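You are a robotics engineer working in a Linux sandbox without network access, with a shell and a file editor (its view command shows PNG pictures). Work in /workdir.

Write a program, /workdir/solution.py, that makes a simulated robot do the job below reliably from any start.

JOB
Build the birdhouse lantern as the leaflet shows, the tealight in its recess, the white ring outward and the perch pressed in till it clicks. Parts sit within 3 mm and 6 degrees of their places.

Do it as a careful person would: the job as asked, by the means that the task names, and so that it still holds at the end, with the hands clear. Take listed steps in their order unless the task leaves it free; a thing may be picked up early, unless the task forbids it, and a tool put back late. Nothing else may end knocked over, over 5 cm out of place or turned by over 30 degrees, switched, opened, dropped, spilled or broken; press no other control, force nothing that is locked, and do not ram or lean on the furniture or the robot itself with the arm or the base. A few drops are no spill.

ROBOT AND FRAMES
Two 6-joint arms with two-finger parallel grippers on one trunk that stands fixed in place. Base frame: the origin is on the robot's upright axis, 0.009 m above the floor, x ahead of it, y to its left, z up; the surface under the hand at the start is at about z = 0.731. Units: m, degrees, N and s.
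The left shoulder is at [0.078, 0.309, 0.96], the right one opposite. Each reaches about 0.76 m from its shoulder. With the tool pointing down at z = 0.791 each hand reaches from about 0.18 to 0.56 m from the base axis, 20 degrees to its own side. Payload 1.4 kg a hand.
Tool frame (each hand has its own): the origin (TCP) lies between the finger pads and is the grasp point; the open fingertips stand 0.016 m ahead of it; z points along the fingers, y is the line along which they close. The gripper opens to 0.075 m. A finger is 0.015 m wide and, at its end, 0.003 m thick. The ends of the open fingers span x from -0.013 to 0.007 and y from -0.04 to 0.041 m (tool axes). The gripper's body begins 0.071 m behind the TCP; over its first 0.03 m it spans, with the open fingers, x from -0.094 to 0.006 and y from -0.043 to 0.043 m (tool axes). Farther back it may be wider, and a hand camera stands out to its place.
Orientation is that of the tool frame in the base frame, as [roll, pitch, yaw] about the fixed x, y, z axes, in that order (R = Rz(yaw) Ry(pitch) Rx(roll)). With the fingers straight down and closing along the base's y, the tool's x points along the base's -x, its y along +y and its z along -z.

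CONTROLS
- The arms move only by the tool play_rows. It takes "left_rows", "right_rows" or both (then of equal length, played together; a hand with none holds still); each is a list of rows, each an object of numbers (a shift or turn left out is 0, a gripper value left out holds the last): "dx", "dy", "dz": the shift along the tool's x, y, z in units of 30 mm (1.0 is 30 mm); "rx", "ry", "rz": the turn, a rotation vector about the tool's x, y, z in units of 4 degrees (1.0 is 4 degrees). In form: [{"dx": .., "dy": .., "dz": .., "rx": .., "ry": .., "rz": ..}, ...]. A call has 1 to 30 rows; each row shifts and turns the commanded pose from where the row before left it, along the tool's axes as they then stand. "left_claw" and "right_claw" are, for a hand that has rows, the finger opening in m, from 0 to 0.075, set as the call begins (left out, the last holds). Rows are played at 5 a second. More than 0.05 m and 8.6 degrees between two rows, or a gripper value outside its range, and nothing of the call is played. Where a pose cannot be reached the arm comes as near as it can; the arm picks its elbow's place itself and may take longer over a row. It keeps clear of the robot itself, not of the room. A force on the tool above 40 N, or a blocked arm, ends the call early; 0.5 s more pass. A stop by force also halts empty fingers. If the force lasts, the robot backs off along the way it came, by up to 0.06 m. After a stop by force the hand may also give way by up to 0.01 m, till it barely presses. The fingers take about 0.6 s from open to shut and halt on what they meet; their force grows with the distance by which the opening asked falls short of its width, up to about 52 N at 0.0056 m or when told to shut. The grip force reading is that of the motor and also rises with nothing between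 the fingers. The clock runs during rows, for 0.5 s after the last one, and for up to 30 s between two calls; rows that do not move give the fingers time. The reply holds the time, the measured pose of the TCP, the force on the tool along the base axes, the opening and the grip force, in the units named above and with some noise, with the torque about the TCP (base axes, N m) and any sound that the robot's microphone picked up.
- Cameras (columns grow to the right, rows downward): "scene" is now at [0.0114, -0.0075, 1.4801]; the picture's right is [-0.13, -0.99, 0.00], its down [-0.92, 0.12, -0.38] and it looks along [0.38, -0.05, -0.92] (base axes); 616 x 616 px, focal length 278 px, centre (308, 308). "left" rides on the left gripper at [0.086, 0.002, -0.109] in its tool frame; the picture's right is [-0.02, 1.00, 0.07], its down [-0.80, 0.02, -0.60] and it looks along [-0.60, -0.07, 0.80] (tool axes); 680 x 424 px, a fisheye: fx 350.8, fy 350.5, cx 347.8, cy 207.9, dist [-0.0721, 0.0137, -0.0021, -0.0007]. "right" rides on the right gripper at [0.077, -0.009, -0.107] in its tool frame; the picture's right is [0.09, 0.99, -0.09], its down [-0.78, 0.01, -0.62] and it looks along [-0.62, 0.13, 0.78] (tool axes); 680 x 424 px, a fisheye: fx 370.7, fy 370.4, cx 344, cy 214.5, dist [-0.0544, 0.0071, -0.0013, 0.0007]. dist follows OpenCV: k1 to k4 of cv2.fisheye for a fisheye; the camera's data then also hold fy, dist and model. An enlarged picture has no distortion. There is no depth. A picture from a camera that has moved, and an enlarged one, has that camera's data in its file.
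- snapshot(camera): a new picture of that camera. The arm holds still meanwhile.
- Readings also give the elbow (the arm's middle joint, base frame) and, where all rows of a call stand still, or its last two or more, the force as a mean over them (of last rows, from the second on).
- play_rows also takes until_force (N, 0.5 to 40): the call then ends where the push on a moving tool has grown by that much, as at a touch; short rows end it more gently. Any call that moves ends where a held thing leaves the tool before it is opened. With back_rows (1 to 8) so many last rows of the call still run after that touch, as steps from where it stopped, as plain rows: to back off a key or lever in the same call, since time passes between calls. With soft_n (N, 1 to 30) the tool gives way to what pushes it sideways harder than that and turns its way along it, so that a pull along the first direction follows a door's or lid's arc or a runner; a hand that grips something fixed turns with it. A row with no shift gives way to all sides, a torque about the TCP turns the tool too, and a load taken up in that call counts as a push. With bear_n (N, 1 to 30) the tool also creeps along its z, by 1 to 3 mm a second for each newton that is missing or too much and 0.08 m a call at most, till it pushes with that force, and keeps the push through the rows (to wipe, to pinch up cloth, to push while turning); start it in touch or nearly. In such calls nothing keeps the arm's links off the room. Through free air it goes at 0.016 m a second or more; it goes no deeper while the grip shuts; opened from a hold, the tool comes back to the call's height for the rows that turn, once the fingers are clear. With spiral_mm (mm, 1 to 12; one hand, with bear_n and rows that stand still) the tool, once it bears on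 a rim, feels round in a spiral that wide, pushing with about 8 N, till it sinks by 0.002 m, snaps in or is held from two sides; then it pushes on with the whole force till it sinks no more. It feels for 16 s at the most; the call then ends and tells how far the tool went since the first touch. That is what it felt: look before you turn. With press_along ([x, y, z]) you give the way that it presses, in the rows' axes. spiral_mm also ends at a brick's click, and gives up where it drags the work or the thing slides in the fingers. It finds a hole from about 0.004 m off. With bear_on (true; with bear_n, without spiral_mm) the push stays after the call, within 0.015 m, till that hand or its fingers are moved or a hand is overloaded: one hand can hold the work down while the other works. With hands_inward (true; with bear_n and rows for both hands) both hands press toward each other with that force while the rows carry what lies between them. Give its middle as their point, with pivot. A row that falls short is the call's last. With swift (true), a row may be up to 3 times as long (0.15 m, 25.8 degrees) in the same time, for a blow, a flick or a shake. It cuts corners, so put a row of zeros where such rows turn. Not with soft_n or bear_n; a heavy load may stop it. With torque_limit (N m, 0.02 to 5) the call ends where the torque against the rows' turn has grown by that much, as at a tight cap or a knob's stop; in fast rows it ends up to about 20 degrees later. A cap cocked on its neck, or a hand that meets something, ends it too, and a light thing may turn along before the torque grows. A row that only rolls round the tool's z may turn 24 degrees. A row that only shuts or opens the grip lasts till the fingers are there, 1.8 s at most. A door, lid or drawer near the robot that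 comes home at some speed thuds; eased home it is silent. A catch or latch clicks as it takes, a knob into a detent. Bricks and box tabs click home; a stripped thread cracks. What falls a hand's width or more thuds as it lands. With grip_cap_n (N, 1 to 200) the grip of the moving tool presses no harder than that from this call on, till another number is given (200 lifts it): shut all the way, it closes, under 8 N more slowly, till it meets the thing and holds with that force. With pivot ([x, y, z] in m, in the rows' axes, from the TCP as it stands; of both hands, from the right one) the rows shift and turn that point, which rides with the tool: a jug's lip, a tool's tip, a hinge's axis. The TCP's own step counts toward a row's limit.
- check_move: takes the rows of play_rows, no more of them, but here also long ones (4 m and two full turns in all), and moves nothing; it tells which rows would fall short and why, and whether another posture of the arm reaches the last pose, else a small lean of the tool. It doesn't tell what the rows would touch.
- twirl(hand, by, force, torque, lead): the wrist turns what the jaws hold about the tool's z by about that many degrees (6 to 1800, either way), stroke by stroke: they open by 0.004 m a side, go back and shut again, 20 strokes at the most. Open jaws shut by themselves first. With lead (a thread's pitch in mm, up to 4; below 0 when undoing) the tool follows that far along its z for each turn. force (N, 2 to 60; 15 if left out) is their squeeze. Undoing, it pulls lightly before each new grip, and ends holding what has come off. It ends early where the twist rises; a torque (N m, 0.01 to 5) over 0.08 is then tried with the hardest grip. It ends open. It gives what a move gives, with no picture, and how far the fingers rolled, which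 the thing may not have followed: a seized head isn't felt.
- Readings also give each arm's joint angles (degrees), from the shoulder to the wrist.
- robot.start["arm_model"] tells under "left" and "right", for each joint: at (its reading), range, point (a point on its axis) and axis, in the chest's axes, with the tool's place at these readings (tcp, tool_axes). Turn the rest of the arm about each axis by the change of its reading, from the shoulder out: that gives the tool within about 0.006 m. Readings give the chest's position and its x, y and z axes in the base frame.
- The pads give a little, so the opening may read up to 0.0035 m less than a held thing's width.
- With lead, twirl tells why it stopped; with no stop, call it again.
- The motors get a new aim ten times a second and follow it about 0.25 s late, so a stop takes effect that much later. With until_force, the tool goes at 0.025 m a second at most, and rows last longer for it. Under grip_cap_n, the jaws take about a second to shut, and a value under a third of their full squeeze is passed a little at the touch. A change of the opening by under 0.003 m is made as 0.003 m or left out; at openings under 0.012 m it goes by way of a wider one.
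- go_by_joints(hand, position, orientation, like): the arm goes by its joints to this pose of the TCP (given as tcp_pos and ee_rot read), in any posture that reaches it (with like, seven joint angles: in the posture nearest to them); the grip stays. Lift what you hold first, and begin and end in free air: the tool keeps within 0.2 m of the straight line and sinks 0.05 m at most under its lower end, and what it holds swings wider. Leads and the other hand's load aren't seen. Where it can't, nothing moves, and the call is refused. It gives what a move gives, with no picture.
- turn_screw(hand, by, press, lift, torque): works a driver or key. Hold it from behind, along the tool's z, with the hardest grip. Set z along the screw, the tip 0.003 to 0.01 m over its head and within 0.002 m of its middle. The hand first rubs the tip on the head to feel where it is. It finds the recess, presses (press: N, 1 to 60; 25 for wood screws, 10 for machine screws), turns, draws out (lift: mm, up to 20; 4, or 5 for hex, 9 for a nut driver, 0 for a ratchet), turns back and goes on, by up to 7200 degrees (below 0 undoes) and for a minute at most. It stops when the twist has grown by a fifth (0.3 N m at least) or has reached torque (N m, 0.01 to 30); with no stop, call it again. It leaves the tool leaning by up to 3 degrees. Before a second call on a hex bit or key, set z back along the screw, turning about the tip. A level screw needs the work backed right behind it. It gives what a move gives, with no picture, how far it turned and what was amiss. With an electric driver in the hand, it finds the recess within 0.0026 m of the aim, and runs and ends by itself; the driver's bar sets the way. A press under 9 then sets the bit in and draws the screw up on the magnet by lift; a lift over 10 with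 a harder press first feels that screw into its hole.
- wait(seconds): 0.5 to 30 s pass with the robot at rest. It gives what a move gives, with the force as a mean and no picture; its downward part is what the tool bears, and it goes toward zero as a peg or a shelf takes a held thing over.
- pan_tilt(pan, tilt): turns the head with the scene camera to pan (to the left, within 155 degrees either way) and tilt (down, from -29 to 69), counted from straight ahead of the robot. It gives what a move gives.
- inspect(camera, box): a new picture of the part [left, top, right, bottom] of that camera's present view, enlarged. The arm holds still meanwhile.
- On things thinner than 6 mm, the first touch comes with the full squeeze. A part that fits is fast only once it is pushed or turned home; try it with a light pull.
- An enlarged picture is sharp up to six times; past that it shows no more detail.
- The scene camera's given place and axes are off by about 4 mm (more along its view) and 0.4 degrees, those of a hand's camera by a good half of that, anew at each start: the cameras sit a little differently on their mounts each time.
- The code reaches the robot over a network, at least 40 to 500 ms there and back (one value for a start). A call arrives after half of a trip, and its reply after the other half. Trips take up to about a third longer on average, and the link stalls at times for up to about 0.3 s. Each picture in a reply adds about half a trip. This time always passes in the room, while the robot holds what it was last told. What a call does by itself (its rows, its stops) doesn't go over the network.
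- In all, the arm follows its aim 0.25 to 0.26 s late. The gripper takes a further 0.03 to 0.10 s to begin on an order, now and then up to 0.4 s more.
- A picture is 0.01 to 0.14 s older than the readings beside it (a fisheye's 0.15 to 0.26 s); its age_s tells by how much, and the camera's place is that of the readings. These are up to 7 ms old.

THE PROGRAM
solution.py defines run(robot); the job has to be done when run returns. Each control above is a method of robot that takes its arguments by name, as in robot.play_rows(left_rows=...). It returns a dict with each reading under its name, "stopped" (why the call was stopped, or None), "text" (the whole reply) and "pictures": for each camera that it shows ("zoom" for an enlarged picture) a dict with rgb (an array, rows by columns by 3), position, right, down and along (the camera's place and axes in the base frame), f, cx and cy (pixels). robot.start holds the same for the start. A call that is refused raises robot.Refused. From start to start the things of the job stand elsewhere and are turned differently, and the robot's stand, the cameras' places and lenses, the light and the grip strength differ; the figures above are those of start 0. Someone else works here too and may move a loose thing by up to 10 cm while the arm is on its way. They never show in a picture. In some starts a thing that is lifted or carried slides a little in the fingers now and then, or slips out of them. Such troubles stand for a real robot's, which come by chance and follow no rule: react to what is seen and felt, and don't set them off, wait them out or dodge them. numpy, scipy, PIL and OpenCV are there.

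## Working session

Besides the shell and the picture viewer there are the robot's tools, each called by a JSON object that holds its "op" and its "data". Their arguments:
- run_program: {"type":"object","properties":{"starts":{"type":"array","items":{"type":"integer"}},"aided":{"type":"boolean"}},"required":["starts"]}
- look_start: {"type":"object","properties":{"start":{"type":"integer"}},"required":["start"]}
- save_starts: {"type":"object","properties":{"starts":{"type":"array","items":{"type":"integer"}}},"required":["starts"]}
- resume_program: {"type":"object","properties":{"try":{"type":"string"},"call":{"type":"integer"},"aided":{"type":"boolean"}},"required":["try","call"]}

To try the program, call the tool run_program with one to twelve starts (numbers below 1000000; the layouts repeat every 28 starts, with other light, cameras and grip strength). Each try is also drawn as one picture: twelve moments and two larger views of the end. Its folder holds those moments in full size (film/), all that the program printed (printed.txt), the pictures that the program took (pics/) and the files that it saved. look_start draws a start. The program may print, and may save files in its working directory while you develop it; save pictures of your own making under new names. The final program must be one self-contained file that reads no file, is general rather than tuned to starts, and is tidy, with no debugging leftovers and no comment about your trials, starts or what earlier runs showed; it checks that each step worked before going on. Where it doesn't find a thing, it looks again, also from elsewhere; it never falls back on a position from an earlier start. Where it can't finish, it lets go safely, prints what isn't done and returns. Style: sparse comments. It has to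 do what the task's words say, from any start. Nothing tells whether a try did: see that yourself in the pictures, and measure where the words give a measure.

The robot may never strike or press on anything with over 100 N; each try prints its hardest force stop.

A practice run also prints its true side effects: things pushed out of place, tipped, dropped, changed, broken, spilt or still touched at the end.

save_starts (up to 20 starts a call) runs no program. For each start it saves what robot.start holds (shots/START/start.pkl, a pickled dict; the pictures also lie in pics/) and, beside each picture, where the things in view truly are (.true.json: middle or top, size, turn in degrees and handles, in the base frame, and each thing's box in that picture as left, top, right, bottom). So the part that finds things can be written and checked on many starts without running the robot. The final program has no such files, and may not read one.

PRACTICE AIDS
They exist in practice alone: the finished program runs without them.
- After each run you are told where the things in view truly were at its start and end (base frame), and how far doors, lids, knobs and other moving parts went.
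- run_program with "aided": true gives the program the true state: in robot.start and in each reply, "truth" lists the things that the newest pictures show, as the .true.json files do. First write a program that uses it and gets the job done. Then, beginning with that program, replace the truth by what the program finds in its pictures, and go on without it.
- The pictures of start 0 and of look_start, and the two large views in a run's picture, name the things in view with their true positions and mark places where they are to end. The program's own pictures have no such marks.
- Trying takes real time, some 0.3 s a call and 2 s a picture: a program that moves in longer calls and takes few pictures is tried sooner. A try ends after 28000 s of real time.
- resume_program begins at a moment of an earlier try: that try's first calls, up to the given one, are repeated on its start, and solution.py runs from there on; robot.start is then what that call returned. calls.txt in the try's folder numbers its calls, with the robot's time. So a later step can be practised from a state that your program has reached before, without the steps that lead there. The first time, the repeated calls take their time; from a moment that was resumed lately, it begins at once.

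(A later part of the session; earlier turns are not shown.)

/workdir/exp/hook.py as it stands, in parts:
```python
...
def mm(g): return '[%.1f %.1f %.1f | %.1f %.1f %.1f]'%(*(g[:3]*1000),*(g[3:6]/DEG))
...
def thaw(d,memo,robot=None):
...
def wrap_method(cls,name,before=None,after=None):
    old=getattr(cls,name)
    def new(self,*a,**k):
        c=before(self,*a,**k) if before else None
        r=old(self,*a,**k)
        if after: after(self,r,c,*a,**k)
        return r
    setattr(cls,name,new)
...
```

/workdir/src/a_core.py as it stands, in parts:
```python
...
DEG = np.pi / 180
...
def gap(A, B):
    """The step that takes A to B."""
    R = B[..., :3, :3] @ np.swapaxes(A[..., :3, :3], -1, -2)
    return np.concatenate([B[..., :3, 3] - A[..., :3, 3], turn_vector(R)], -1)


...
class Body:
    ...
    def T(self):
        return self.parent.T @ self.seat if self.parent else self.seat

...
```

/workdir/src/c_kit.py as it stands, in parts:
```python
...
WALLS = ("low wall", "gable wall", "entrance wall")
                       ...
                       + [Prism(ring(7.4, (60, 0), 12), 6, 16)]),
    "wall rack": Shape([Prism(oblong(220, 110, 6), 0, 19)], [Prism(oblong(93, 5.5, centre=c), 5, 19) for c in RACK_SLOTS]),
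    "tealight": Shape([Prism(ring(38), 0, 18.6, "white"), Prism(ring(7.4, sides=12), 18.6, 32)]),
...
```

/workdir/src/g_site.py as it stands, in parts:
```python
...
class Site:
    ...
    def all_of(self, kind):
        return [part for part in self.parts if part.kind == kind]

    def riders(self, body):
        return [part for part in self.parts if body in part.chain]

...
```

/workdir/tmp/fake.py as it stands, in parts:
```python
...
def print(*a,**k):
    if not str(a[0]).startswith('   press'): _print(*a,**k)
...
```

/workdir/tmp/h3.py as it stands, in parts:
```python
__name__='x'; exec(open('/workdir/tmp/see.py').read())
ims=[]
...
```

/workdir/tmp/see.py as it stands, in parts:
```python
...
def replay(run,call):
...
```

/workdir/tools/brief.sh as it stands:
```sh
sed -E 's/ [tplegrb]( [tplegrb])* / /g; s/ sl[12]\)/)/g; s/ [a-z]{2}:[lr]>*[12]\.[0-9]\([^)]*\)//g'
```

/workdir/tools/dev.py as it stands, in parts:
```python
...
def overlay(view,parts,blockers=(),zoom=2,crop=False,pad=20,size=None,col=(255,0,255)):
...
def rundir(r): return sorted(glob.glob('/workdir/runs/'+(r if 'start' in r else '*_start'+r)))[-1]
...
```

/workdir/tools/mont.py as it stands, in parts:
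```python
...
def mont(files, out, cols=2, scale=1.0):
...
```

```bash
cd /workdir; tail -1 tmp/o1 | bash tools/brief.sh | cut -c1-260; cat tmp/see.py; cat src/g_site.py
```

```text
13 SHOVE(wall by low l0.7: -40 0 -10) pe:l_6.6(20,20) 122s
"see.py run call x y : scene map crop at the review after that call"
exec(open('/workdir/tools/dev.py').read())
def replay(run,call):
    d=rundir(run); job=thaw(pickle.load(open(d+'/job%03d.pkl'%call,'rb')),{})[0]; s=job.site
    pics=[p for p in sorted(glob.glob(d+'/pics/*.png')) if int(os.path.basename(p).split('_')[0])>call]
    k=next(i for i,p in enumerate(pics) if p.endswith('scene.png')); it=iter(pics[k:k+7])
    class R:
        def snapshot(s,**k): return {'pictures':{'scene':loadpic(next(it))}}
        def inspect(s,**k): return {'pictures':{'zoom':loadpic(next(it))}}
    s.robot=R(); s.first_survey=load_survey(run)[0]
    for a in s.arms: a.seat=tool_at(a.hand, np.array([82 * SIDE[a.hand], -20, 18, -20, 0, 0]) * DEG)
    return job,s.recheck()
if __name__=='__main__':
    ims=[]
    for run,call in (('042_start17',81),('042_start4',67),('042_start5',35)):
        job,sc=replay(run,call); s=job.site
        ims.append(overlay(sc.map,[],crop=[job.floor,*s.all_of('post rack')],size=520))
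    mont(ims,'tmp/a.png',3)


# ---------------------------------------------------------------- keeping track of the bench

SEEN, GONE = 0.42, 0.3


def leeway(part, factor=1.0):
    """How far a part may have strayed since it was last seen, as a covariance."""
    if part.held:
        return part.doubt([3, 0.4, 3, 0.9, 3.6, 0.9] if factor > 1 else [0.05] * 6, part.parent.T)
    if part.parent is None:
        swing = 0.08 / norm(part.shape.high - part.shape.low)
        return spread_of(part, np.array([1.5, 1.5, 2, *[0.6 + swing] * 3] if part.askew else [1, 1, 0, 0, 0, swing]) * factor)
    sigmas = {"post": (0.3, 0.3, 0.05, 0.25, 0.25, 2), "tealight": (0.5, 0.5, 0.1, 0.1, 0.1, 0),
              "bird": (0.3, 0.3, 0.2, 1, 1, 2), "perch": (0.3, 0.2, 0.2, 2, 1, 1), "roof": (0.6, 1, 0.4, 0.3, 0.5, 0.7)}
    return part.doubt(np.array(sigmas.get(part.kind, (0.8, 0.3, 0.1, 0.7, 0.1, 0.4))) * factor)


class Site:
    """The robot and what it knows of the bench."""

    def __init__(self, robot):
        self.robot, self.head = robot, View.of(robot.start["pictures"]["scene"])
        self.errors = Errors(self.head.origin)
        self.arms = tuple(Arm(hand, robot, self.errors) for hand in HANDS)
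        self.arms[0].other, self.arms[1].other = self.arms[::-1]
        self.level, self.scale = 0.74, 1.0
        self.parts, self.plate, self.leaflets, self.clutter = [], Part("plate", np.eye(4)), [], []
        self.first_survey, self.first_places = None, {}

    @property
    def things(self):
        return [*self.parts, *self.leaflets, self.plate]

    @property
    def standing(self):
        return [thing for thing in self.things if not thing.held]

    def all_of(self, kind):
        return [part for part in self.parts if part.kind == kind]

    def riders(self, body):
        return [part for part in self.parts if body in part.chain]

    def on_bench(self, points, margin=0.03):
        """Whether the points lie over the stretch of the bench that the kit was spread on."""
        corners = np.concatenate([part.corners for part in self.first_places.values()])
        return Delaunay((corners[:, None, :2] + ring(margin, sides=4)).reshape(-1, 2)).find_simplex(points[..., :2]) >= 0

    def rescale(self, factor):
        eye = self.head.origin
        for part in (*self.parts, *self.leaflets, *self.first_places.values()):
            if part.held:
                part.put(shifted(part.T, (part.origin - part.parent.lens.origin) * (factor - 1)))
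                part.scale *= factor
            else:
                part.rescale(factor, eye)
        self.level, self.scale = eye[2] + (self.level - eye[2]) * factor, self.scale * factor

    def enlarge(self, arm, box):
        """An enlarged picture from the arm's camera, or with no arm from the scene camera."""
        picture = self.robot.inspect(camera=arm.hand if arm else "scene", box=[int(v) for v in box])["pictures"]["zoom"]
        return arm.mounted(picture) if arm else View.of(picture)

    def picture(self, arm, points, focus=()):
        """An enlarged picture of the points, as far as they are near those of the focus."""
        lens = arm.lens if arm else self.head
        uv = np.clip(lens.project(points), 0, lens.size)
        if len(focus):
            inner = lens.project(focus)
            uv = np.clip(uv, inner.min(0) - 90, inner.max(0) + 90)
        half = np.clip(np.ptp(uv, axis=0).max() / 2 + (36 if arm else 7), lens.size[0] / 12, lens.size[1] / 2)
        middle = np.clip((uv.min(0) + uv.max(0)) / 2, half, lens.size - half)
        return self.enlarge(arm, np.r_[middle - half, middle + half])

    def calibrate(self, arm):
        """Finds how the hand's camera truly sits, from its view of the fingers."""
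        tracks = []
        for opening in (0.02, WIDE_OPEN):
            arm.grip(opening)
            view = self.picture(arm, apply(arm.T, grid([0], (-0.05, 0.05), (-0.01, 0.02))))
            view = View(np.uint8(np.sqrt(view.rgb * 255.0)), view.seat, view.f, view.centre, None, view.parent)
            tracks += [Track(view, part, [part]) for part in hand_parts(arm.opening, arm)[:2]]
        fit(tracks, {arm.mount: arm.mount.doubt([2, 2, 3, 0.25, 0.25, 0.25], arm.lens.T)}, (2, 2, 1.5, 1, 0.6, 0.3, 0.2))

    def tracks(self, view, parts):
        blockers = [*self.things, *self.arms]
        return [t for part in parts if len((t := Track(view, part, blockers)).edges)]

    def look(self, parts, arms, scene=True, unsure=(), touching=False):
        """Fits the parts and the arms' poses to new pictures. Gives each part's likeness, if it is in sight.

        The parts in unsure are searched for some millimetres around; the others show where the cameras are.
        The poses of arms that are touching something hold only till they are next reckoned.
        """
        views = []
        for arm in [None] * scene + list(arms):
            tracks = self.tracks(arm.lens if arm else self.head, parts)
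            if sum(t.extent for t in tracks) > (0.02 if arm else 0.07):
                points = [t.part.place(t.edges[:, 0]) for t in tracks]
                focus = [p for t, own in zip(tracks, points) if t.part in unsure for p in own]
                views.append(self.picture(arm, np.concatenate(points), focus))
        return self.study(views, parts, unsure, touching)

    def reckon(self):
        for arm in self.arms:
            arm.reckon()

    def study(self, views, parts, unsure, touching=False):
        for part in parts:
            if part.home is not None:
                part.seat = nudged(part.home, gap(part.home, part.seat) / 2)
        before = self.errors.expect(self.arms)
        play = block_diag(*(arm.backlash() * (touching and arm.squeezing) for arm in self.arms))
        doubts = {self.arms: before + play} | {part: leeway(part, 3 if part in unsure else 1) for part in parts}
        focus = pose(np.mean([part.middle for part in parts], 0))
        doubts |= {view: view.doubt([0.2, 0.2, 2, 0.3, 0.3, 0], focus) for view in views if not view.parent}
        homes = {body: body.seat for body in (*self.arms, *parts, *views)}
        views = [view for view in views if self.register(view, parts, unsure, doubts, homes)]
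        for part in unsure:
            self.seek(part, views, doubts[part])
        tracks = [t for view in views for t in self.tracks(view, parts)]
        after = fit(tracks, doubts, (1.2, 0.7, 0.4, 0.3), homes | {part: part.seat for part in unsure})[:12, :12]
        likenesses = {part: max(likeness([t]) for t in own) for part in parts
                      if (own := [t for t in tracks if t.part is part and t.extent > 0.02])}
        missed = [part for part in unsure if likenesses.get(part, 1) < SEEN]
        for part in missed:
            part.seat = homes[part]
        if not touching:
            if not missed or max(likenesses.values()) > SURE:
                self.errors.learn(self.arms, before, after)
                self.rescale(self.errors.take_scale())
            self.reckon()
        for part in parts:
            if part.kind in FACINGS and part.home is None and FACINGS[part.kind](part, views, [*self.things, *self.arms]):
                raise Surprise(f"the {part.kind} faces another way")
        return likenesses

    def register(self, view, parts, unsure, doubts, homes):
        """Lines a picture up with the parts that stand still in it. Tells whether it can be used."""
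        arm = view.chain[-1] if view.parent else None
        outside = [p for p in parts if arm not in p.chain and (arm or not p.held)]
        anchors = [p for p in outside if p not in unsure] or [p for p in outside if not p.askew]
        if not anchors:
            return True
        body = arm or anchors[0].chain[-1]
        doubt = body.doubt([2, 2, 0, 0, 0, 1], pose(anchors[0].middle))
        if arm:
            k = 6 * self.arms.index(arm)
            doubt = doubt + doubts[self.arms][k:k + 6, k:k + 6]
        for factor in (1, 4):
            search(view, anchors, body, doubt * factor, [*self.things, *self.arms])
            tracks = self.tracks(view, anchors)
            fit(tracks, {body: doubt * factor}, (2, 1.2, 0.7), homes)
            if likeness(tracks) > SEEN:
                return True
            body.seat = homes[body]
        return False

    def seek(self, part, views, doubt):
        """Searches each picture for the part and keeps the pose that suits them all best."""
        starts, trials = [(1, 0, part.seat), (12, 0.1, part.seat)], []
        if part.held:
            starts.append((2, 0.03, part.lodged))
            starts += [(12, 0.18, pose(Z * 0.008, turn(Y * swivel * DEG)) @ shifted(part.seat, -Z * 0.008))
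                       for swivel in (40, -40, 80, -80)]
        for (factor, handicap, home), view in [(starts[0], None), *itertools.product(starts, views)]:
            if factor > 1 and best_first(trials)[0][0] > 0.66:
                break
            part.seat = home
            if view:
                search(view, [part], part, doubt * factor, [*self.things, *self.arms], 100 if factor == 1 else 70)
            tracks = [t for v in views for t in self.tracks(v, [part])]
            fit(tracks, {part: doubt * factor}, (1.5, 0.9, 0.5), {part: home})
            trials.append((likeness(tracks) - handicap, part.seat))
            if all(track.support > 0.87 for track in tracks):
                break
        part.seat = best_first(trials)[0][1]

    def survey(self):
        """New pictures of the whole bench."""
        wide = self.head = View.of(self.robot.snapshot(camera="scene")["pictures"]["scene"])
        corners = wide.centre + grid((-0.6, -0.21, 0.18), (-0.4, -0.01)) * wide.f
        tiles = [self.enlarge(None, np.r_[corner, corner + 0.42 * wide.f]) for corner in corners]
        return Survey([wide, *tiles], self.level, [*self.leaflets, self.plate, *self.arms])

    def find_kit(self):
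        """Finds the parts, with the head turned to either side if need be."""
        pan, tilt = self.robot.start["head pan, tilt"]
        for aside in (14, -14, None):
            survey = self.first_survey = self.survey()
            try:
                self.parts, self.leaflets = survey.kit()
                break
            except Trouble:
                if aside is None:
                    raise
                self.robot.pan_tilt(pan=pan + aside, tilt=tilt)
        self.clutter, self.scale = [Clutter(survey)], self.parts[0].scale
        self.first_places = {part: part.at(part.T) for part in self.parts if not part.parent and not part.lost}

    def recheck(self):
        """Surveys the bench anew. What has gone from its place counts as lost."""
        survey, seated = self.survey(), []
        for root in [part for part in self.parts if not part.parent and not part.lost]:
            riders = [part for part in self.riders(root) if part is not root]
            if survey.follow(root, riders):
                seated += [part for part in riders if part.kind not in ("tealight", "perch")]
            elif root.kind in RESTS and survey.openness(root) > 0.5:
                root.lose()
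                continue
            survey.blockers += [root, *riders]
        for part in seated:
            probe = copy.copy(part)
            if survey.openness(probe) > 0.7 and survey.match(probe, [3, 1, 1, 3, 1, 3]) < GONE:
                survey.blockers.remove(part)
                part.lose()
        return survey

    def glance(self, arm):
        """Surveys of what the arm's camera sees to either side."""
        blockers, (width, height) = [*(thing for thing in self.things if not thing.lost), *self.arms], arm.lens.size
        views = [self.enlarge(arm, (left, 0, left + 0.9 * height, 0.9 * height)) for left in (0, width - 0.9 * height)]
        return [Survey([view], self.level, blockers) for view in views]
```

```bash
cd /workdir && cat tools/look.py; ls runs/060_start74/job*.pkl | tr '\n' ' '; cat > tmp/r74.py <<'E'
exec(open('/workdir/tmp/see.py').read().split("if __name__")[0])
d=rundir('060_start74'); job0=thaw(pickle.load(open(d+'/job405.pkl','rb')),{})[0]
job,sc=replay('060_start74',405)
for j in (job0,job):
    s=j.site; r=s.all_of('wall rack')[0]; print('rack',mm(gap(s.first_places[r].T,r.T)))
    for p in s.riders(r):
        if p is not r: print('  ',p.kind,(p.seat[:3,3]*1000).round(1),'lean %.1f'%(p.T[2,1]/DEG),p.lost)
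s=job.site; r=s.all_of('wall rack')[0]
mont([overlay(sc.map,s.riders(r),crop=s.riders(r),size=700)],'tmp/a.png',1)
E
time python3 tmp/r74.py
```

```text
"look.py run(start no. or folder) n... [raw] [big] [full] : replays looks with the present code"
import os; os.path.exists("/workdir/tmp/a.png") and os.remove("/workdir/tmp/a.png")
exec(open('/workdir/tools/dev.py').read())
ims=[]; A=sys.argv[2:]; size=800 if 'big' in A else 520
for n in [a for a in A if a.isdigit()]:
    job,(views,parts,unsure,*more)=load_look(sys.argv[1],n); s=job.site
    r=s.study(views,parts,unsure,*more) if 'raw' not in A else {}
    print(n,' '.join('%s%.0f'%(short(p),q*100) for p,q in r.items()))
    for v in views:
        ts=s.tracks(v,parts)
        for t in ts: t.search(0.0003); t.misses()
        print('   ',v.chain[-1].hand[0] if v.parent else 's',' '.join('%s %.0f/%.0f/%.0f'%(short(t.part),t.support*100,t.paint()*100,t.extent*1000) for t in ts))
        ims.append(overlay(v,[] if 'bare' in A else parts,[*s.things,*s.arms],size=size,crop=False if 'full' in A else (unsure if 'near' in A else parts),pad=40))
mont(ims,'/workdir/tmp/a.png',min(len(ims),2 if size>600 else 3))
runs/060_start74/job017.pkl runs/060_start74/job023.pkl runs/060_start74/job033.pkl runs/060_start74/job088.pkl runs/060_start74/job136.pkl runs/060_start74/job173.pkl runs/060_start74/job210.pkl runs/060_start74/job248.pkl runs/060_start74/job264.pkl runs/060_start74/job274.pkl runs/060_start74/job293.pkl runs/060_start74/job303.pkl runs/060_start74/job322.pkl runs/060_start74/job332.pkl runs/060_start74/job373.pkl runs/060_start74/job390.pkl runs/060_start74/job399.pkl runs/060_start74/job405.pkl runs/060_start74/job418.pkl runs/060_start74/job424.pkl runs/060_start74/job437.pkl rack [-24.9 -29.0 0.0 | 0.0 -0.0 -4.3]
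   entrance wall [57.2 33.7  5.2] lean 6.7 False
   low wall [ 58.4 -33.4   5. ] lean 7.0 False
rack [-24.9 -29.0 0.0 | 0.0 -0.0 -4.3]
   entrance wall [57.2 33.7  5.2] lean 6.7 False
   low wall [ 58.4 -33.4   5. ] lean 7.0 False
real	0m2.948s
user	0m2.713s
sys	0m0.215s
```

```bash
cd /workdir && cat tmp/survall.sh tmp/surv.py
```

```text
cd /workdir; L=$(for s in $(ls -d runs/0[3-9]*_start* | sed 's/.*start//' | sort -nu); do ls -d runs/0[3-9]*_start$s 2>/dev/null | while read d; do [ -f $d/look001.pkl ] && [ -f $d/pics/004_scene.png -o -f $d/pics/003_scene.png -o -f $d/pics/005_scene.png ] && basename $d; done | head -1; done); set -- $L; n=$(($#/2)); (python3 tmp/surv.py ${@:1:$n} > tmp/o1 2>&1 & python3 tmp/surv.py ${@:$((n+1))} > tmp/o2 2>&1; wait); cat tmp/o1 tmp/o2
exec(open('/workdir/tools/dev.py').read())
ims=[]; SC={}
wrap_method(Survey,'find',None,lambda s,r,c,kind,*a,**k:SC.update({kind[:4]:'%.2f'%r[0][0]+''.join(['/%.2f'%q for q,p in r if norm(p.middle-r[0][1].middle)>.03][:1])}))
_s=surest
def surest(x,n,*a): SC[n[:4]]='%.2f'%max(e[0] for e in x); return _s(x,n,*a)
for f in sys.argv[1:]:
    t=time.time(); S,L,P,sc,s=load_survey(f); w=S.wide; ps,L=S.kit(); bad=[]
    for p in ps:
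        q=min((q for q in P.values() if q.kind==p.kind),key=lambda q:norm(q.origin-p.origin)); g=gap(q.T,p.T); a=wrap(g[5]/DEG,{**SYMMETRY,'wall rack':180,'post rack':360}.get(p.kind,360))
        if norm(g[:3])>.02 or abs(a)>8: bad.append('%s %.0f/%.0f'%(p.kind,norm(g[:3])*1000,a))
    print(s,'%.3f'%(ps[0].scale/sc),*[k[:2]+v.replace('0.','') for k,v in SC.items()],len(L),'%.0fs'%(time.time()-t),*bad,flush=True)
    pickle.dump([(l.seat,l.scale) for l in L],open(f'tmp/leaf{s%28}.pkl','wb'))
    c=Clutter(S); pickle.dump(c.__dict__,open(f'tmp/clut{s%28}.pkl','wb')); cp=np.c_[c.tree.data,np.full(len(c.tree.data),S.level+.015)]; [cv2.circle(w.rgb,tuple(map(int,u)),0,(0,255,0),-1) for u in w.project(cp).round()]
    ims.append(overlay(w,L,zoom=1)[150:400,60:560])
mont(ims,'tmp/a.png',3)
```

View /workdir/tmp/a.png

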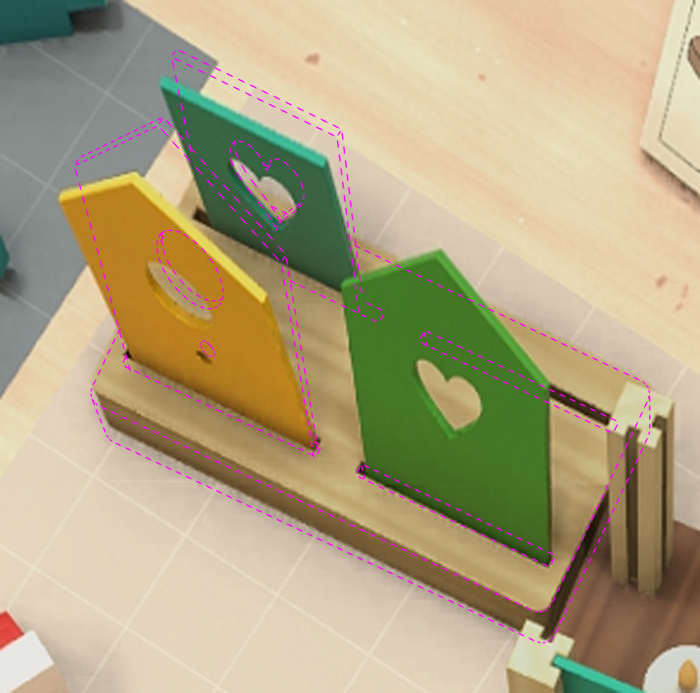

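```bash
cd /workdir && sed -n 120,370p src/f_find.py
```

```text
    """Turns a post by quarters till its grooves are where the pictures so far show them. Tells whether it did."""
    across = np.array([-6.2, 6.2, -1.6, -0.8, 0, 0.8, 1.6])[:, None]
    for view, face in itertools.product(views, (X, Y, -X, -Y)):
        stripe = np.linspace(6 * Z, 74 * Z, 12) + 10.3 * face
        notch = np.linspace(7 * face, 8.6 * face, 3) + 80.3 * Z
        for line, normal in ((stripe, face), (notch, Z)):
            facing = unit(post.local(view.origin) - line[1] / 1000) @ normal
            if facing > max(0.25, 500 / view.density(post.middle)):
                points = post.place((line[:, None] + across * np.cross(Z, face)) / 1000)
                colours = sample(view.rgb, view.project(points))[in_sight(view, points, blockers).all(1)] + 8.0
                contrast = abs(np.log(colours[:, 2:, None] / colours[:, None, :2])).mean(-1).min(-1).max(-1)
                post.signs = post.signs + face * np.clip(contrast / 0.24 - 1, -1, 1).sum()
    turns = turn(np.arange(4)[:, None] * Z * np.pi / 2)
    k = (turns @ (X + Y) @ post.signs + (2, 0, 0, 0)).argmax()
    post.seat, post.signs = post.seat @ pose(R=turns[k]), post.signs @ turns[k]
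    return k > 0


FACINGS = {"post": face_grooves, "entrance wall": face_ring}


class Clutter:
    """The brightly painted pieces of other kits that a survey shows, taken as low lumps."""

    def __init__(self, survey):
        view, self.top = survey.map.shrunk(0.25), survey.level + 0.034
        painted = paint_map(view.rgb, "red") + paint_map(view.rgb, "teal") > 0.9
        points = view.on_level(np.argwhere(painted)[:, ::-1], survey.level + 0.015)
        for blocker, offset in itertools.product(survey.blockers, np.c_[ring(0.02, sides=5), np.full(5, -0.014)]):
            points = points[~blocker.hides(points + offset, view.origin) & (blocker.distance(points) > 0.015)]
        self.tree = KDTree(points[:, :2])

    def distance(self, points):
        found = points[..., 2] - self.top
        low = found < 0.03
        found[low] = np.maximum(found[low], self.tree.query(points[low, :2], distance_upper_bound=0.07)[0] - 0.004)
        return found


def changes(now, then):
    """A picture that is white where two pictures from one place differ by more than their exposure."""
    ratio = np.log(np.divide(*(cv2.GaussianBlur(view.rgb + 30.0, (0, 0), 2) for view in (now, then))))
    return View(np.uint8(255 * (abs(ratio - np.median(ratio, (0, 1))) > 0.06)), now.seat, now.f, now.centre)


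class Traces:
    """Where a lost part may lie: near the kit, and hidden from the scene camera or changed since its first survey."""

    def __init__(self, site, scene, kind):
        view = self.view = overhead(list(map(changes, scene.views, site.first_survey.views))).shrunk(0.25)
        points = view.on_level(np.indices(view.size).T, scene.level + 0.024)
        suspect = (view.rgb.max(-1) > 60) | ~in_sight(view, points, scene.blockers)
        twins = [part for part in site.all_of(kind) if not part.lost]
        self.mask = cv2.dilate(np.float32(suspect), None) * site.on_bench(points, 0.2) * in_sight(view, points, twins)

    def cover(self, part, shifts=np.zeros((1, 3))):
        """The share of the part that lies in such places, for each shift of it."""
        points = 0.8 * part.place(part.shape.points[::3]) + 0.2 * part.middle
        return sample(self.mask, self.view.project(points + shifts[:, None])).mean(1)


class Survey:
    """Pictures of the bench from one point, in which things are found. The later ones are sharper tiles of the first."""

    def __init__(self, views, level, blockers):
        self.map, self.tiles = (overhead(views), views[1:]) if views[1:] else (views[0], views)
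        self.views, self.level, self.blockers, self.traces, self.size_doubt = views, level, list(blockers), None, 0.0

    def doubt(self, part, sigmas):
        """A thing of unknown size looks as if it were nearer or farther."""
        sight = np.r_[part.middle - self.map.origin, 0 * Z] * self.size_doubt
        return spread_of(part, sigmas) + np.outer(sight, sight)

    def refine(self, part, sigmas, others=(), riders=()):
        group = [part, *riders]
        tracks = [Track(tile, member, [*group, *others, *self.blockers]) for tile in self.tiles for member in group]
        fit(tracks, {part: self.doubt(part, sigmas)}, FINE)
        return likeness(tracks)

    def match(self, part, sigmas, riders=(), span=90):
        """Fits a thing, with what rides on it, from within these spreads. Gives their likeness."""
        search(self.map, [part, *riders], part, self.doubt(part, sigmas), [part, *riders, *self.blockers], span)
        return self.refine(part, np.minimum(sigmas, (3, 3, 8, 3, 3, 3)), (), riders)

    def openness(self, part):
        """A factor that is below 1 for a match that would be mostly hidden."""
        shown = sum(Track(tile, part, [part, *self.blockers]).extent for tile in self.tiles)
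        return min(1.5 * shown / max(Track(self.map, part, [part]).extent, 2 * norm(part.shape.high - part.shape.low)), 1)

    def seeds(self, part, by_colour):
        """Shifts that would put the part on each patch of its colour, or all over the bench, and their spread (mm)."""
        if by_colour:
            (colour, width), chart = PATCHES[part.kind], chart_of(self.map, 0.5)
            uv = 2 * chart.patches(colour, width * chart.view.f[0] / (self.map.origin[2] - self.level))
            painted = [solid for solid in part.shape.solids if solid.colour == colour][-1]
            mark, spread = part.place((painted.low + painted.high) @ painted.axes / 2), 5 + 160 * width
            count = 120 if colour == "white" else 20
        else:
            pitch = 30 if self.traces else 120
            uv = grid(*(np.arange(pitch / 2, n, pitch) for n in self.map.size))
            mark, spread, count = part.middle, pitch / 4.8, len(uv)
        spots = self.map.on_level(uv, mark[2])
        near = np.min([norm((spots - arm_base(hand))[:, :2]) for hand in HANDS], 0) < 0.8
        if self.traces and near.any():
            near &= self.traces.cover(part, spots - mark) > 0.55
        return spots[near][in_sight(self.map, spots[near] + Z * 0.02, self.blockers)][:count] - mark, spread

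    def distinct(self, found, count=8):
        kept = []
        for _, part in best_first(found):
            if len(kept) < count and all(norm(part.corners - p.corners).max() > 0.006 for p in kept):
                if not self.traces or self.traces.cover(part) > 0.75:
                    kept.append(part)
        return kept

    def rate(self, part, sigmas):
        score = self.match(part, sigmas, span=140)
        if part.kind in FACINGS and FACINGS[part.kind](part, self.tiles, [part, *self.blockers]):
            score = self.refine(part, sigmas)
        return score * self.openness(part), part

    def find(self, kind, scale, rests=(np.eye(4),), enough=LIKELY):
        """Matches for a thing of that kind in one of these resting poses, each with its likeness, the best first."""
        models = [Part(kind, upright(Z * self.level, yaw * DEG) @ rest, scale)
                  for rest in rests for yaw in range(0, 360 if lean_of(rest) else SYMMETRY.get(kind, 360), 30)]
        matches = []
        for by_colour in (True, False) if kind in PATCHES else (False,):
            found = []
            for model in models:
                shifts, spread = self.seeds(model, by_colour)
                for part in map(model.at, shifted(model.T, shifts)):
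                    doubt = self.doubt(part, [spread, spread, 0, 0, 0, 7])
                    found.append((search(self.map, [part], part, doubt, [part], 70), part))
            matches = best_first(matches + [self.rate(part, [3, 3, 0, 0, 0, 4]) for part in self.distinct(found)])
            if matches and (matches[0][0] > enough or self.traces and kind != "tealight"):
                break
        return matches

    def settle(self, part):
        """Moves a match along the line of sight till it rests on the bench or on something there."""
        shifts = np.arange(0.08, -0.25, -0.002)[:, None] * unit(part.middle - self.map.origin)
        points = part.place(part.shape.points) + shifts[:, None]
        gaps = np.min([points[..., 2] - self.level] + [b.distance(points) + 0.002 for b in self.blockers], (0, 2))
        part.put(shifted(part.T, shifts[(gaps > -0.001).argmax()]))

    def gap_around(self, part):
        return min(blocker.distance(part.place(part.shape.points)).min() for blocker in self.blockers)

    def prop(self, part):
        """Fits a match that rests on something else."""
        part.askew = True
        for sigmas in ([4, 4, 4, 5, 5, 5], [2, 2, 2, 2, 2, 2]):
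            self.settle(part)
            self.match(part, sigmas)
        self.settle(part)
        return self.rate(part, [1, 1, 1, 2, 2, 2])[0] * (self.gap_around(part) < 0.005), part

    def find_askew(self, near):
        """Matches that lie or lean on something, about where this one is."""
        if (upon := self.prop(copy.copy(near)))[0] > CERTAIN:
            return [upon]
        found, centre, reach = [], near.shape.corners.mean(0) * near.scale, 130 * norm(near.shape.high - near.shape.low)
        for R in Rotation.random(400, 0).as_matrix():
            part = near.at(pose(near.middle - R @ centre, R))
            found.append((search(self.map, [part], part, spread_of(part, [reach, reach, 0, 9, 9, 9]), [part], 36), part))
        return [(score - 0.06, part) for score, part in (upon, *map(self.prop, self.distinct(found, 16)))]

    def sightings(self, part):
        """Batches of matches for a lost part: in its rack or old place, resting on the bench, and lying anyhow."""
        for haunt in part.haunts:
            match = Part(part.kind, haunt.seat, part.scale, haunt.parent)
            sigmas = [4, 0.3, 0, 4, 0, 0.5] if haunt.parent and part.kind in WALLS else [2, 2, 0, 0, 0, 4]
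            if haunt.parent and haunt.chain[-1].kind == "floor":
                match, sigmas = part.at(haunt.T), [4, 4, 8, 4, 4, 4]
                match.askew = True
            yield [self.rate(match, sigmas)]
        level, fallen = self.find(part.kind, part.scale, resting(part.kind, part.scale)), part.middle[2] < self.level
        for k, (score, match) in enumerate(level):
            if all(norm(match.middle - other.middle) > 0.05 for _, other in level[:k]):
                room = self.gap_around(match)
                doubtful = room < (0.015 if fallen or score < LIKELY else -0.003)
                yield [(score + (0.03 if room > -0.003 else -0.1), match)] + (self.find_askew(match) if doubtful else [])

    def stand_walls(self, rack, walls):
        """Fits a rack and then its walls, which slide and lean in their slots. Gives their likeness."""
        parts = [rack, *walls]
        self.refine(rack, [3, 3, 0, 0, 0, 2], parts)
        for wall in walls:
            wall.seat = pose(wall.seat[:3, 3], np.round(wall.seat[:3, :3]))
            search(self.map, [wall], wall, wall.doubt([4, 0.3, 0, 3, 0, 0.5]), parts)
        return np.mean([self.refine(wall, [2, 0.4, 0, 2, 0, 0.7], parts) for wall in walls])

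    def follow(self, root, riders):
        """Whether a thing is seen where it was. A rack or the floor is followed up to a hand's length."""
        homes = {part: part.seat for part in (root, *riders)}
        trials = [(FOUND, homes)]
        for spread, swing, yaw in [(3, 2, 0)] + [(40, 10, yaw) for yaw in (0, 40, -40) if root.kind not in RESTS]:
            if best_first(trials)[0][0] < SURE:
                root.seat = homes[root] @ upright(0 * Z, yaw * DEG)
                score = self.match(root, [spread, spread, 0, 0, 0, swing], riders)
                if root.kind == "wall rack" and riders:
                    self.stand_walls(root, riders)
                    score = self.refine(root, [1, 1, 0, 0, 0, 1], (), riders)
                trials.append((score, {part: part.seat for part in homes}))
                for part in homes:
                    part.seat = best_first(trials)[0][1][part]
        return best_first(trials)[0][0] > FOUND

    def post_rack(self, scale):
        """The rack and its posts, each turned as its grooves show."""
        found = []
        for (_, match), yaw in itertools.product(self.find("post rack", scale), (0, np.pi)):
            rack = match.at(match.T @ upright(0 * Z, yaw))
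            posts = [Part("post", spot(x, y, 16, 0, scale), scale, rack) for x, y in RACK_SOCKETS]
            found.append((np.mean([self.refine(post, [1, 1, 0, 0, 0, 4], [rack, *posts]) for post in posts]), rack, posts))
        rack, posts = surest(found, "post rack")
        for post in posts:
            face_grooves(post, self.tiles, [rack, *posts, *self.blockers])
            self.refine(post, [0.5, 0.5, 0.5, 0, 0, 3], [rack, *posts])
        return [rack, *posts]

    def wall_rack(self, scale):
        """The rack and its walls, the entrance wall turned as its white ring shows."""
        found, gables = [], self.find("gable wall", scale, [pose(Z * 0.005)], enough=0.35)
        for (_, gable), (x, y) in itertools.product(gables[:3], RACK_SLOTS):
            rack = Part("wall rack", gable.T @ inverse(spot(x, y, 5, 0, scale)), scale)
            order = (("gable wall", x, y), ("entrance wall", -x, y), ("low wall", x, -y), ("low wall", -x, -y))
            parts = [rack] + [Part(kind, spot(a, b, 5, 0, scale), scale, rack) for kind, a, b in order]
            found.append((search(self.map, parts, rack, rack.doubt([8, 8, 0, 0, 0, 4], gable.T), parts, 130), parts))
        (parts,) = surest([(self.stand_walls(parts[0], parts[1:]), parts) for _, parts in best_first(found)[:1]], "wall rack")
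        face_ring(parts[2], self.tiles, parts)
        return parts

    def kit(self):
        """All of the kit, the floor first, and the leaflets. A loose part that isn't found counts as lost."""
        self.size_doubt = 0.035
        eye, (floor,) = self.map.origin, surest(self.find("floor", 0.99, enough=CERTAIN), "floor", CERTAIN)
        self.size_doubt = 0.0
        floor.rescale((eye[2] - self.level) / (eye[2] - floor.origin[2]), eye)
        parts = [floor, *self.wall_rack(floor.scale)]
        leaflets = find_leaflets(self.views[0], self.level, parts)
        self.blockers += parts + leaflets
        parts += self.post_rack(floor.scale)
        self.blockers += parts[-5:]
        for kind in ("roof", "bird", "perch", "tealight"):
            matches = self.find(kind, floor.scale, resting(kind, floor.scale)[:1])
            score, part = matches[0] if matches else (0, Part(kind, np.eye(4), floor.scale))
            part.lost = score < FOUND
            parts.append(part)
            self.blockers.append(part)
        return parts, leaflets
```

```bash
cd /workdir && grep -nE "^(PLAN|SHOVE|shoved|DRAG|dragged|Setback|HUNT|END|UNDONE|TROUBLE)" runs/060_start74/log.txt | cut -c1-170 | tail -22; cat > tmp/r74.py <<'E'
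exec(open('/workdir/tmp/see.py').read().split("if __name__")[0])
d=rundir('060_start74'); ims=[]
wrap_method(Survey,'stand_walls',None,lambda s,r,c,rack,walls:print('  stand',round(r,2),[round(p.T[2,1]/DEG,1) for p in walls]))
wrap_method(Survey,'follow',None,lambda s,r,c,root,riders:print('  follow',root.kind,r))
for call in map(int,sys.argv[1:]):
    job0=thaw(pickle.load(open(d+'/job%03d.pkl'%call,'rb')),{})[0]
    job,sc=replay('060_start74',call)
    for j in (job0,job):
        s=j.site; r=s.all_of('wall rack')[0]; print(call,'rack',mm(gap(s.first_places[r].T,r.T)),r.lost)
        for p in s.parts:
            if p.kind in WALLS: print('  ',p.kind,p.parent and p.parent.kind,(p.seat[:3,3]*1000).round(1),'lean %.1f'%(p.T[2,1]/DEG),p.lost)
    s=job.site; r=s.all_of('wall rack')[0]
    ims.append(overlay(sc.map,s.riders(r),crop=s.riders(r),size=600))
mont(ims,'tmp/a.png',len(ims))
E
time python3 tmp/r74.py 390 405
```

```text
58:PLAN c173 t326 cpu55 post 0.1 right [[0.0, 0.0, 72.0]] pitch 30 30 skew 0/0 slide 0 [-51.  43.] 
72:PLAN c210 t377 cpu59 post 0.2 right [[0.0, 0.0, 72.0]] pitch 40 40 skew 0/0 slide 0 [-51. -43.] 
86:SHOVE c248 wall rack gab r 8.5 (-36 0 -21)
91:shoved (-29 -4 -22)
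92:SHOVE c274 wall rack gab r 4.0 (-36 0 -21)
96:shoved (-30 -4 -22)
97:SHOVE c303 wall rack gab r 2.5 (-18 -31 -10)
101:shoved (-18 -30 -10)
102:PLAN c332 t899 cpu305 low wall 5.3 right [[-14.0, 0.0, 74.0]] pitch 60 60 skew 5/0 slide 0.01 [51.  0.] 
116:SHOVE c373 roof roo l 0.0 (-45 78 -25)
120:shoved (-43 80 -25)
121:SHOVE c399 wall rack gab r 4.4 (-78 45 -45)
124:Setback: the gable wall is not where it was
125:HUNT c418 gable wall / 47 24 / 94 wall rack [622.  17. 802.] lean 18  27s
126:SHOVE c418 wall rack gab r 5.4 (-78 45 -45)
129:Setback: the gable wall is not where it was
130:HUNT c437 gable wall / 46 33 37 27 / 85 wall rack [622.  16. 802.] lean 20  51s
131:SHOVE c437 wall rack gab r 6.7 (-78 45 -45)
135:Setback: the gable wall is not where it was
136:TROUBLE the gable wall is not where it was
137:UNDONE ['low wall', 'entrance wall', 'gable wall', 'perch', 'roof', 'bird']
138:END calls 446 scale 1.023 level 0.7384
  follow floor True
  stand 0.53 [np.float64(6.2), np.float64(0.8), np.float64(2.4)]
  stand 0.54 [np.float64(5.8), np.float64(-1.5), np.float64(-0.8)]
  stand 0.23 [np.float64(-7.4), np.float64(-3.8), np.float64(-2.4)]
  stand 0.2 [np.float64(9.1), np.float64(10.7), np.float64(-2.4)]
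  follow wall rack True
  follow post rack True
  follow roof True
  follow bird True
  follow perch True
390 rack [-25.9 -28.3 0.0 | 0.0 -0.0 -4.5] False
   gable wall wall rack [-58.7  32.6   4.8] lean -6.0 False
   entrance wall wall rack [57.8 34.1  5.2] lean 6.5 False
   low wall floor [51.3  1.2 16.3] lean 0.8 False
   low wall wall rack [ 58.2 -33.3   5. ] lean 6.5 False
390 rack [-27.4 -32.2 0.0 | 0.0 -0.0 -2.9] False
   gable wall wall rack [-53.5  32.9   4.9] lean 5.8 False
   entrance wall wall rack [60.7 32.9  5.2] lean -1.5 False
   low wall floor [51.3  1.2 16.3] lean 0.8 False
   low wall wall rack [ 58.5 -33.5   5. ] lean -0.8 False
  follow floor True
  stand 0.37 [np.float64(1.4), np.float64(3.6)]
  stand 0.35 [np.float64(5.0), np.float64(7.1)]
  stand 0.2 [np.float64(2.9), np.float64(11.5)]
  stand 0.21 [np.float64(6.8), np.float64(-2.1)]
  follow wall rack False
  follow post rack True
  follow roof True
  follow bird True
  follow perch True
405 rack [-24.9 -29.0 0.0 | 0.0 -0.0 -4.3] False
   gable wall None [607.8  31.  742.2] lean -0.6 True
   entrance wall wall rack [57.2 33.7  5.2] lean 6.7 False
   low wall floor [51.2  1.2 16.3] lean 0.8 False
   low wall wall rack [ 58.4 -33.4   5. ] lean 7.0 False
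405 rack [-24.9 -29.0 0.0 | 0.0 -0.0 -4.3] False
   gable wall None [607.8  31.  742.2] lean -0.6 True
   entrance wall wall rack [57.2 33.7  5.2] lean 6.7 False
   low wall floor [51.2  1.2 16.3] lean 0.8 False
   low wall wall rack [ 58.4 -33.4   5. ] lean 7.0 False
real	0m5.940s
user	0m5.530s
sys	0m0.380s
```

View /workdir/tmp/a.png

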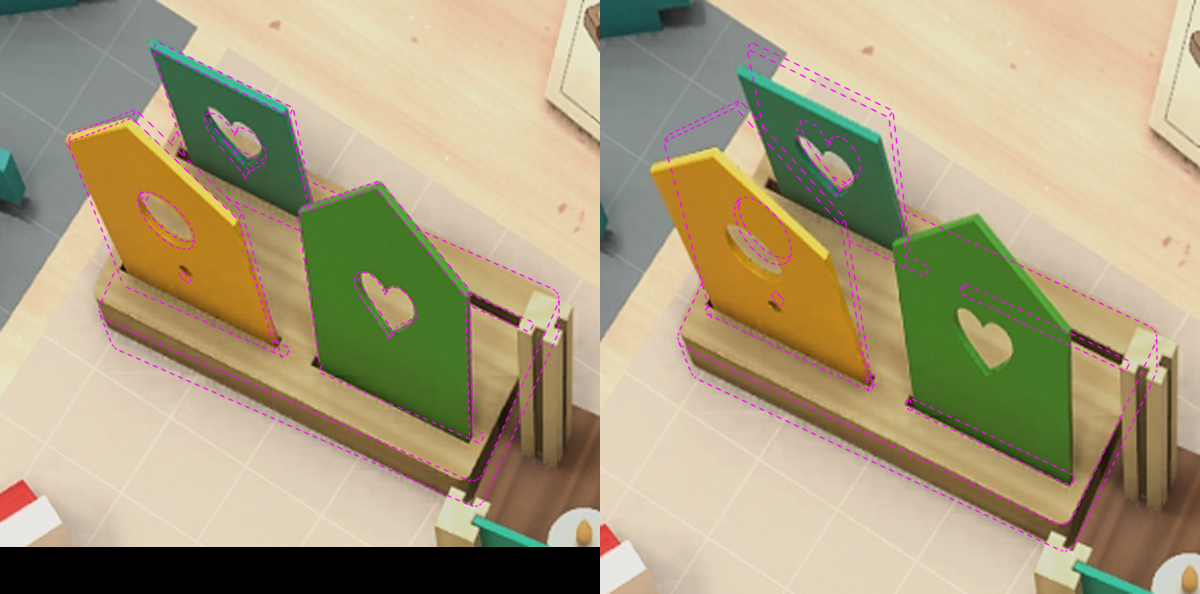

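```bash
cd /workdir && cat src/d_fit.py
```

```text
# ---------------------------------------------------------------- fitting shapes to pictures

# hue, its range (degrees), and the least and most saturation
COLOURS = {"red": (2, 16, 0.52, 1), "yellow": (44, 14, 0.62, 1), "green": (94, 28, 0.4, 1), "teal": (158, 32, 0.3, 1),
           "blue": (220, 18, 0.34, 1), "brown": (24, 16, 0.28, 0.66), "white": (0, 180, 0, 0.48)}


def paint_map(rgb, colour):
    hue, reach, pale, full = COLOURS[colour]
    h, s, v = np.moveaxis(cv2.cvtColor(rgb.astype(np.float32) / 255, cv2.COLOR_RGB2HSV), -1, 0)
    if colour == "white":
        return np.clip((full - s) / 0.42, 0, 1) * np.clip((v - 0.35) / 0.55, 0, 1)
    misses = [(abs(wrap(h - hue, 360)) - reach) / 10, (pale - s) / 0.12, (s - full) / 0.12, (0.15 - v) / 0.1]
    return np.clip(1 - functools.reduce(np.maximum, misses), 0, 1)


def sample(image, uv):
    flat = uv.reshape(len(uv), -1, 2).astype(np.float32)
    values = cv2.remap(image, flat, None, cv2.INTER_LINEAR, borderMode=cv2.BORDER_REPLICATE)
    return values.reshape(uv.shape[:-1] + image.shape[2:])


class Track:
    """The edges of one part that one picture should show."""

    def __init__(self, view, part, blockers=(), most=None):
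        self.view, self.part = view, part
        edges = part.shape.edges
        sight = unit(part.local(view.origin) - edges[:, 0])
        along, a, b = np.einsum("ni,nki->kn", sight, unit(edges[:, 1:]))
        sharp = (edges[:, 2] * edges[:, 3]).sum(1) < 0.8
        k = np.flatnonzero(np.where(sharp, np.maximum(a, b) > 0.05, a * b < 0) & (abs(along) < 0.98))
        k = k[view.sees(part.place(edges[k, 0]), 2)]
        if most and len(k):
            run = np.cumsum(norm(edges[k, 1]))
            k = k[np.unique(np.searchsorted(run, np.arange(most) * 0.618 % 1 * run[-1]))]
        for other in blockers:
            k = k[~other.hides(part.place(edges[k, 0]), view.origin)]
        self.edges, self.outline, self.colours = edges[k], (a * b < 0)[k], part.shape.colours[k]
        self.density = view.density(part.middle)
        self.support, self.extent = 0.0, (2 * norm(edges[k, 1]) * np.sqrt(1 - along[k] ** 2)).sum()

    def image_edges(self):
        """Pixels of the edge pieces, their half lengths, and normals that point off the part."""
        middle, half, a, b = self.edges.transpose(1, 0, 2)
        uv, end, outside = self.view.project(self.part.place([middle, middle + half, middle + 1e-4 * (a + b)]))
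        normal = unit(end - uv)[:, ::-1] * (1, -1)
        return uv, end - uv, normal * np.where((normal * (outside - uv)).sum(1) < 0, -1, 1)[:, None]

    def search(self, spread):
        """Looks across each edge piece for changes of colour, about spread (m) to either side."""
        self.spread = max(spread * self.density, 0.8)
        self.uv, half, self.normal = self.image_edges()
        step = max(0.5, self.spread / 6)
        count = int(3 * self.spread / step) + 4
        steps = np.arange(-count, count + 1) * step
        probes = (self.uv[:, None, None] + steps[:, None, None] * self.normal[:, None, None]
                  + np.linspace(-0.7, 0.7, 5)[:, None] * half[:, None, None])
        profile = sample(self.view.colours, probes).mean(2)
        slope = norm(profile[:, 2:] - profile[:, :-2])
        before, here, after = slope[:, :-2], slope[:, 1:-1], slope[:, 2:]
        peak = (here >= before) & (here > after)
        self.offsets = steps[2:-2] + step / 2 * (after - before) / np.maximum(2 * here - before - after, 1e-6) * peak
        self.strength = peak * here ** 2 / (here ** 2 + 2.5 ** 2) * np.sqrt(np.minimum(here, 30) / 30)
        self.length = np.minimum(norm(half) / self.density / 0.0025, 1)

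    def misses(self):
        """How far each piece is from its likeliest edge, and the weight of that."""
        moved = self.view.project(self.part.place(self.edges[:, 0])) - self.uv
        misses = self.offsets - (moved * self.normal).sum(1)[:, None]
        odds = self.strength * np.exp(-0.5 * (misses / self.spread) ** 2)
        self.hits = np.minimum(odds.max(1) / 0.3, 1)
        self.support = np.average(self.hits, weights=self.length)
        share = odds.max(1) / (odds.sum(1) + 0.08)
        weights = share * self.length / (self.spread ** 2 + (4e-4 * self.density) ** 2)
        return misses[np.arange(len(misses)), odds.argmax(1)], weights

    def flow(self, body):
        """How the pieces move in the picture for a step of the body."""
        sign = (body in self.part.chain) - (body in self.view.chain)
        if not sign:
            return np.zeros((len(self.edges), 2, 6))
        points = self.part.place(self.edges[:, 0])
        moved = self.view.project(points + 1e-5 * np.eye(3)[:, None]) - self.view.project(points)
        pull = sign * moved.transpose(1, 2, 0) / 1e-5
        return np.concatenate([pull, np.cross((points - body.origin)[:, None], pull)], -1)

    def rates(self, body):
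        return np.einsum("ni,nij->nj", self.normal, self.flow(body))

    def paint(self):
        """The share of the outline that has the part's own colour just inside it."""
        uv, _, normal = self.image_edges()
        inside = uv - normal * max(1.5, 0.0012 * self.density)
        shares = [np.maximum(paint_map(sample(self.view.rgb, inside[None, k]), colour)[0], 0.75 * (colour == "white"))
                  for colour in COLOURS if (k := self.outline & (self.colours == colour)).any()]
        return np.concatenate(shares).mean() if shares else 1.0


def fit(tracks, doubts, spreads, homes=None):
    """Moves the bodies in doubts till the tracks lie on their pictures' edges; gives their new covariance.

    A key of doubts is a body, or a tuple of bodies that share a covariance. homes holds the seats that the doubts
    are centred on, where these aren't the present ones.
    """
    bodies = [body for key in doubts for body in (key if isinstance(key, tuple) else [key])]
    homes = [Body((homes or {}).get(b, b.seat), b.parent) for b in bodies]
    H = prior = np.linalg.inv(block_diag(*doubts.values()))
    tracks = [t for t in tracks if len(t.edges)]
    for spread in spreads if tracks else ():
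        for track in tracks:
            track.search(spread / 1000)
        J = np.vstack([np.hstack([t.rates(b) for b in bodies]) for t in tracks])
        for _ in range(4):
            miss, weights = np.hstack([t.misses() for t in tracks])
            away = gap(np.array([home.T for home in homes]), np.array([b.T for b in bodies])).ravel()
            H = prior + J.T @ (J * weights[:, None])
            for body, step in zip(bodies, np.linalg.solve(H, J.T @ (weights * miss) - prior @ away).reshape(-1, 6)):
                body.put(nudged(body.T, step))
    return np.linalg.inv(H)


def harmonics(double):
    return [part for wave in (double, double ** 2) for part in (wave.real, wave.imag)]


def edge_field(view):
    """The picture's edge directions, as complex numbers with twice their angle, and how clear they are."""
    double = sum((cv2.Sobel(plane, -1, 1, 0, scale=1 / 8) + 1j * cv2.Sobel(plane, -1, 0, 1, scale=1 / 8)) ** 2
                 for plane in cv2.split(view.colours))
    power = abs(double)
    return double / (power + 1e-6), power / (power + 3.0 ** 2) * (np.minimum(power, 400) / 400) ** 0.15


class Chart:
    """A picture's edge directions and paints, prepared for sliding outlines over them."""

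    def __init__(self, view):
        directions, clarity = edge_field(view)
        layers = itertools.chain((wave * clarity for wave in harmonics(directions)), (paint_map(view.rgb, c) for c in COLOURS))
        self.layers = np.array([np.int8(np.round(127 * cv2.GaussianBlur(layer, (0, 0), 1.2))) for layer in layers])
        self.view, self.padded, self.border, self.spots = view, self.layers, 0, {}

    def slide(self, tracks, reach):
        """How well the tracks agree with the picture at each shift of up to reach pixels."""
        if self.border < 2 * reach:
            self.border = 2 * reach + 8
            self.padded = np.pad(self.layers, ((0, 0), (self.border,) * 2, (self.border,) * 2))
        windows = sliding_window_view(self.padded, (2 * reach + 1,) * 2, (1, 2))
        terms = []
        for track in tracks:
            uv, _, normal = track.image_edges()
            for layer, weights in enumerate(harmonics((normal @ (1, 1j)) ** 2)):
                terms.append(np.c_[np.full(len(uv), layer), uv, weights / 2])
            for layer, colour in enumerate(COLOURS, 4):
                k = track.outline & (track.colours == colour)
                for side, weight in ((-1.5, 0.6), (2.5, -0.3)) if k.any() else ():
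                    terms.append(np.c_[np.full(k.sum(), layer), uv[k] + side * normal[k], np.full(k.sum(), weight)])
        terms = np.concatenate(terms)
        terms = terms[np.all((terms[:, 1:3] > -reach) & (terms[:, 1:3] < self.view.size - 1 + reach), 1)]
        layer, u, v = np.round(terms[:, :3] + np.array([0, 1, 1]) * (self.border - reach)).astype(int).T
        total = np.einsum("n,nij->ij", np.float32(terms[:, 3] / 127), windows[layer, v, u])
        return total / max(sum(len(t.edges) for t in tracks), 30)

    def patches(self, colour, width, count=400):
        """The pixels where the clearest patches of that colour and about that width are."""
        if (colour, width) not in self.spots:
            paint = self.layers[4 + list(COLOURS).index(colour)] / np.float32(127)
            scores = cv2.GaussianBlur(paint, (0, 0), 0.3 * width) - 0.9 * cv2.GaussianBlur(paint, (0, 0), 0.7 * width)
            v, u = np.nonzero((scores >= cv2.dilate(scores, np.ones((7, 7), np.uint8))) & (scores > 0.03))
            self.spots[colour, width] = np.c_[u, v][np.argsort(-scores[v, u])[:count]]
        return self.spots[colour, width]


@functools.lru_cache(5)
def chart_of(view, factor):
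    return Chart(view.shrunk(factor))


def search(view, parts, body, doubt, blockers=(), span=100):
    """Tries the poses of body that its doubt allows, with the parts about span pixels wide; gives the best score."""
    corners = np.concatenate([p.corners for p in parts])
    width = norm(np.ptp(corners, axis=0)) * 0.75 * view.density(corners.mean(0))
    factor = min(2 ** (round(2 * np.log2(span / width)) / 2), 1)
    chart, home = chart_of(view, factor), body.T
    tracks = [t for p in parts if len((t := Track(chart.view, p, blockers, 30 + 60 // len(parts))).edges)]
    if sum(len(t.edges) for t in tracks) < 6:
        return 0.0
    root = np.linalg.cholesky(doubt)
    flow = np.concatenate([t.flow(body) for t in tracks]) @ root
    shift = flow.mean(0)
    gain = shift.T @ np.linalg.inv(shift @ shift.T + 0.3 * np.eye(2))
    _, sizes, modes = np.linalg.svd((flow @ (np.eye(6) - gain @ shift)).reshape(-1, 6), full_matrices=False)
    counts = np.round(1.25 * sizes / np.sqrt(len(flow))).astype(int)
    trials = grid(*(np.arange(-n, n + 1) * 2.5 / (n + 0.5) for n in counts))
    reach = int(3 * np.linalg.norm(shift, 2)) + 2
    offsets = grid(*[np.arange(-reach, reach + 1)] * 2)[:, ::-1] @ gain.T
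    results = []
    for trial in trials[norm(trials) < 2.6] @ modes @ (np.eye(6) - gain @ shift):
        body.put(nudged(home, root @ trial))
        scores = chart.slide(tracks, reach).ravel() - 0.003 * (norm(offsets) ** 2 + trial @ trial)
        results.append((scores.max(), trial + offsets[scores.argmax()]))
    score, step = max(results, key=lambda result: result[0])
    body.put(nudged(home, root @ step))
    return score
```

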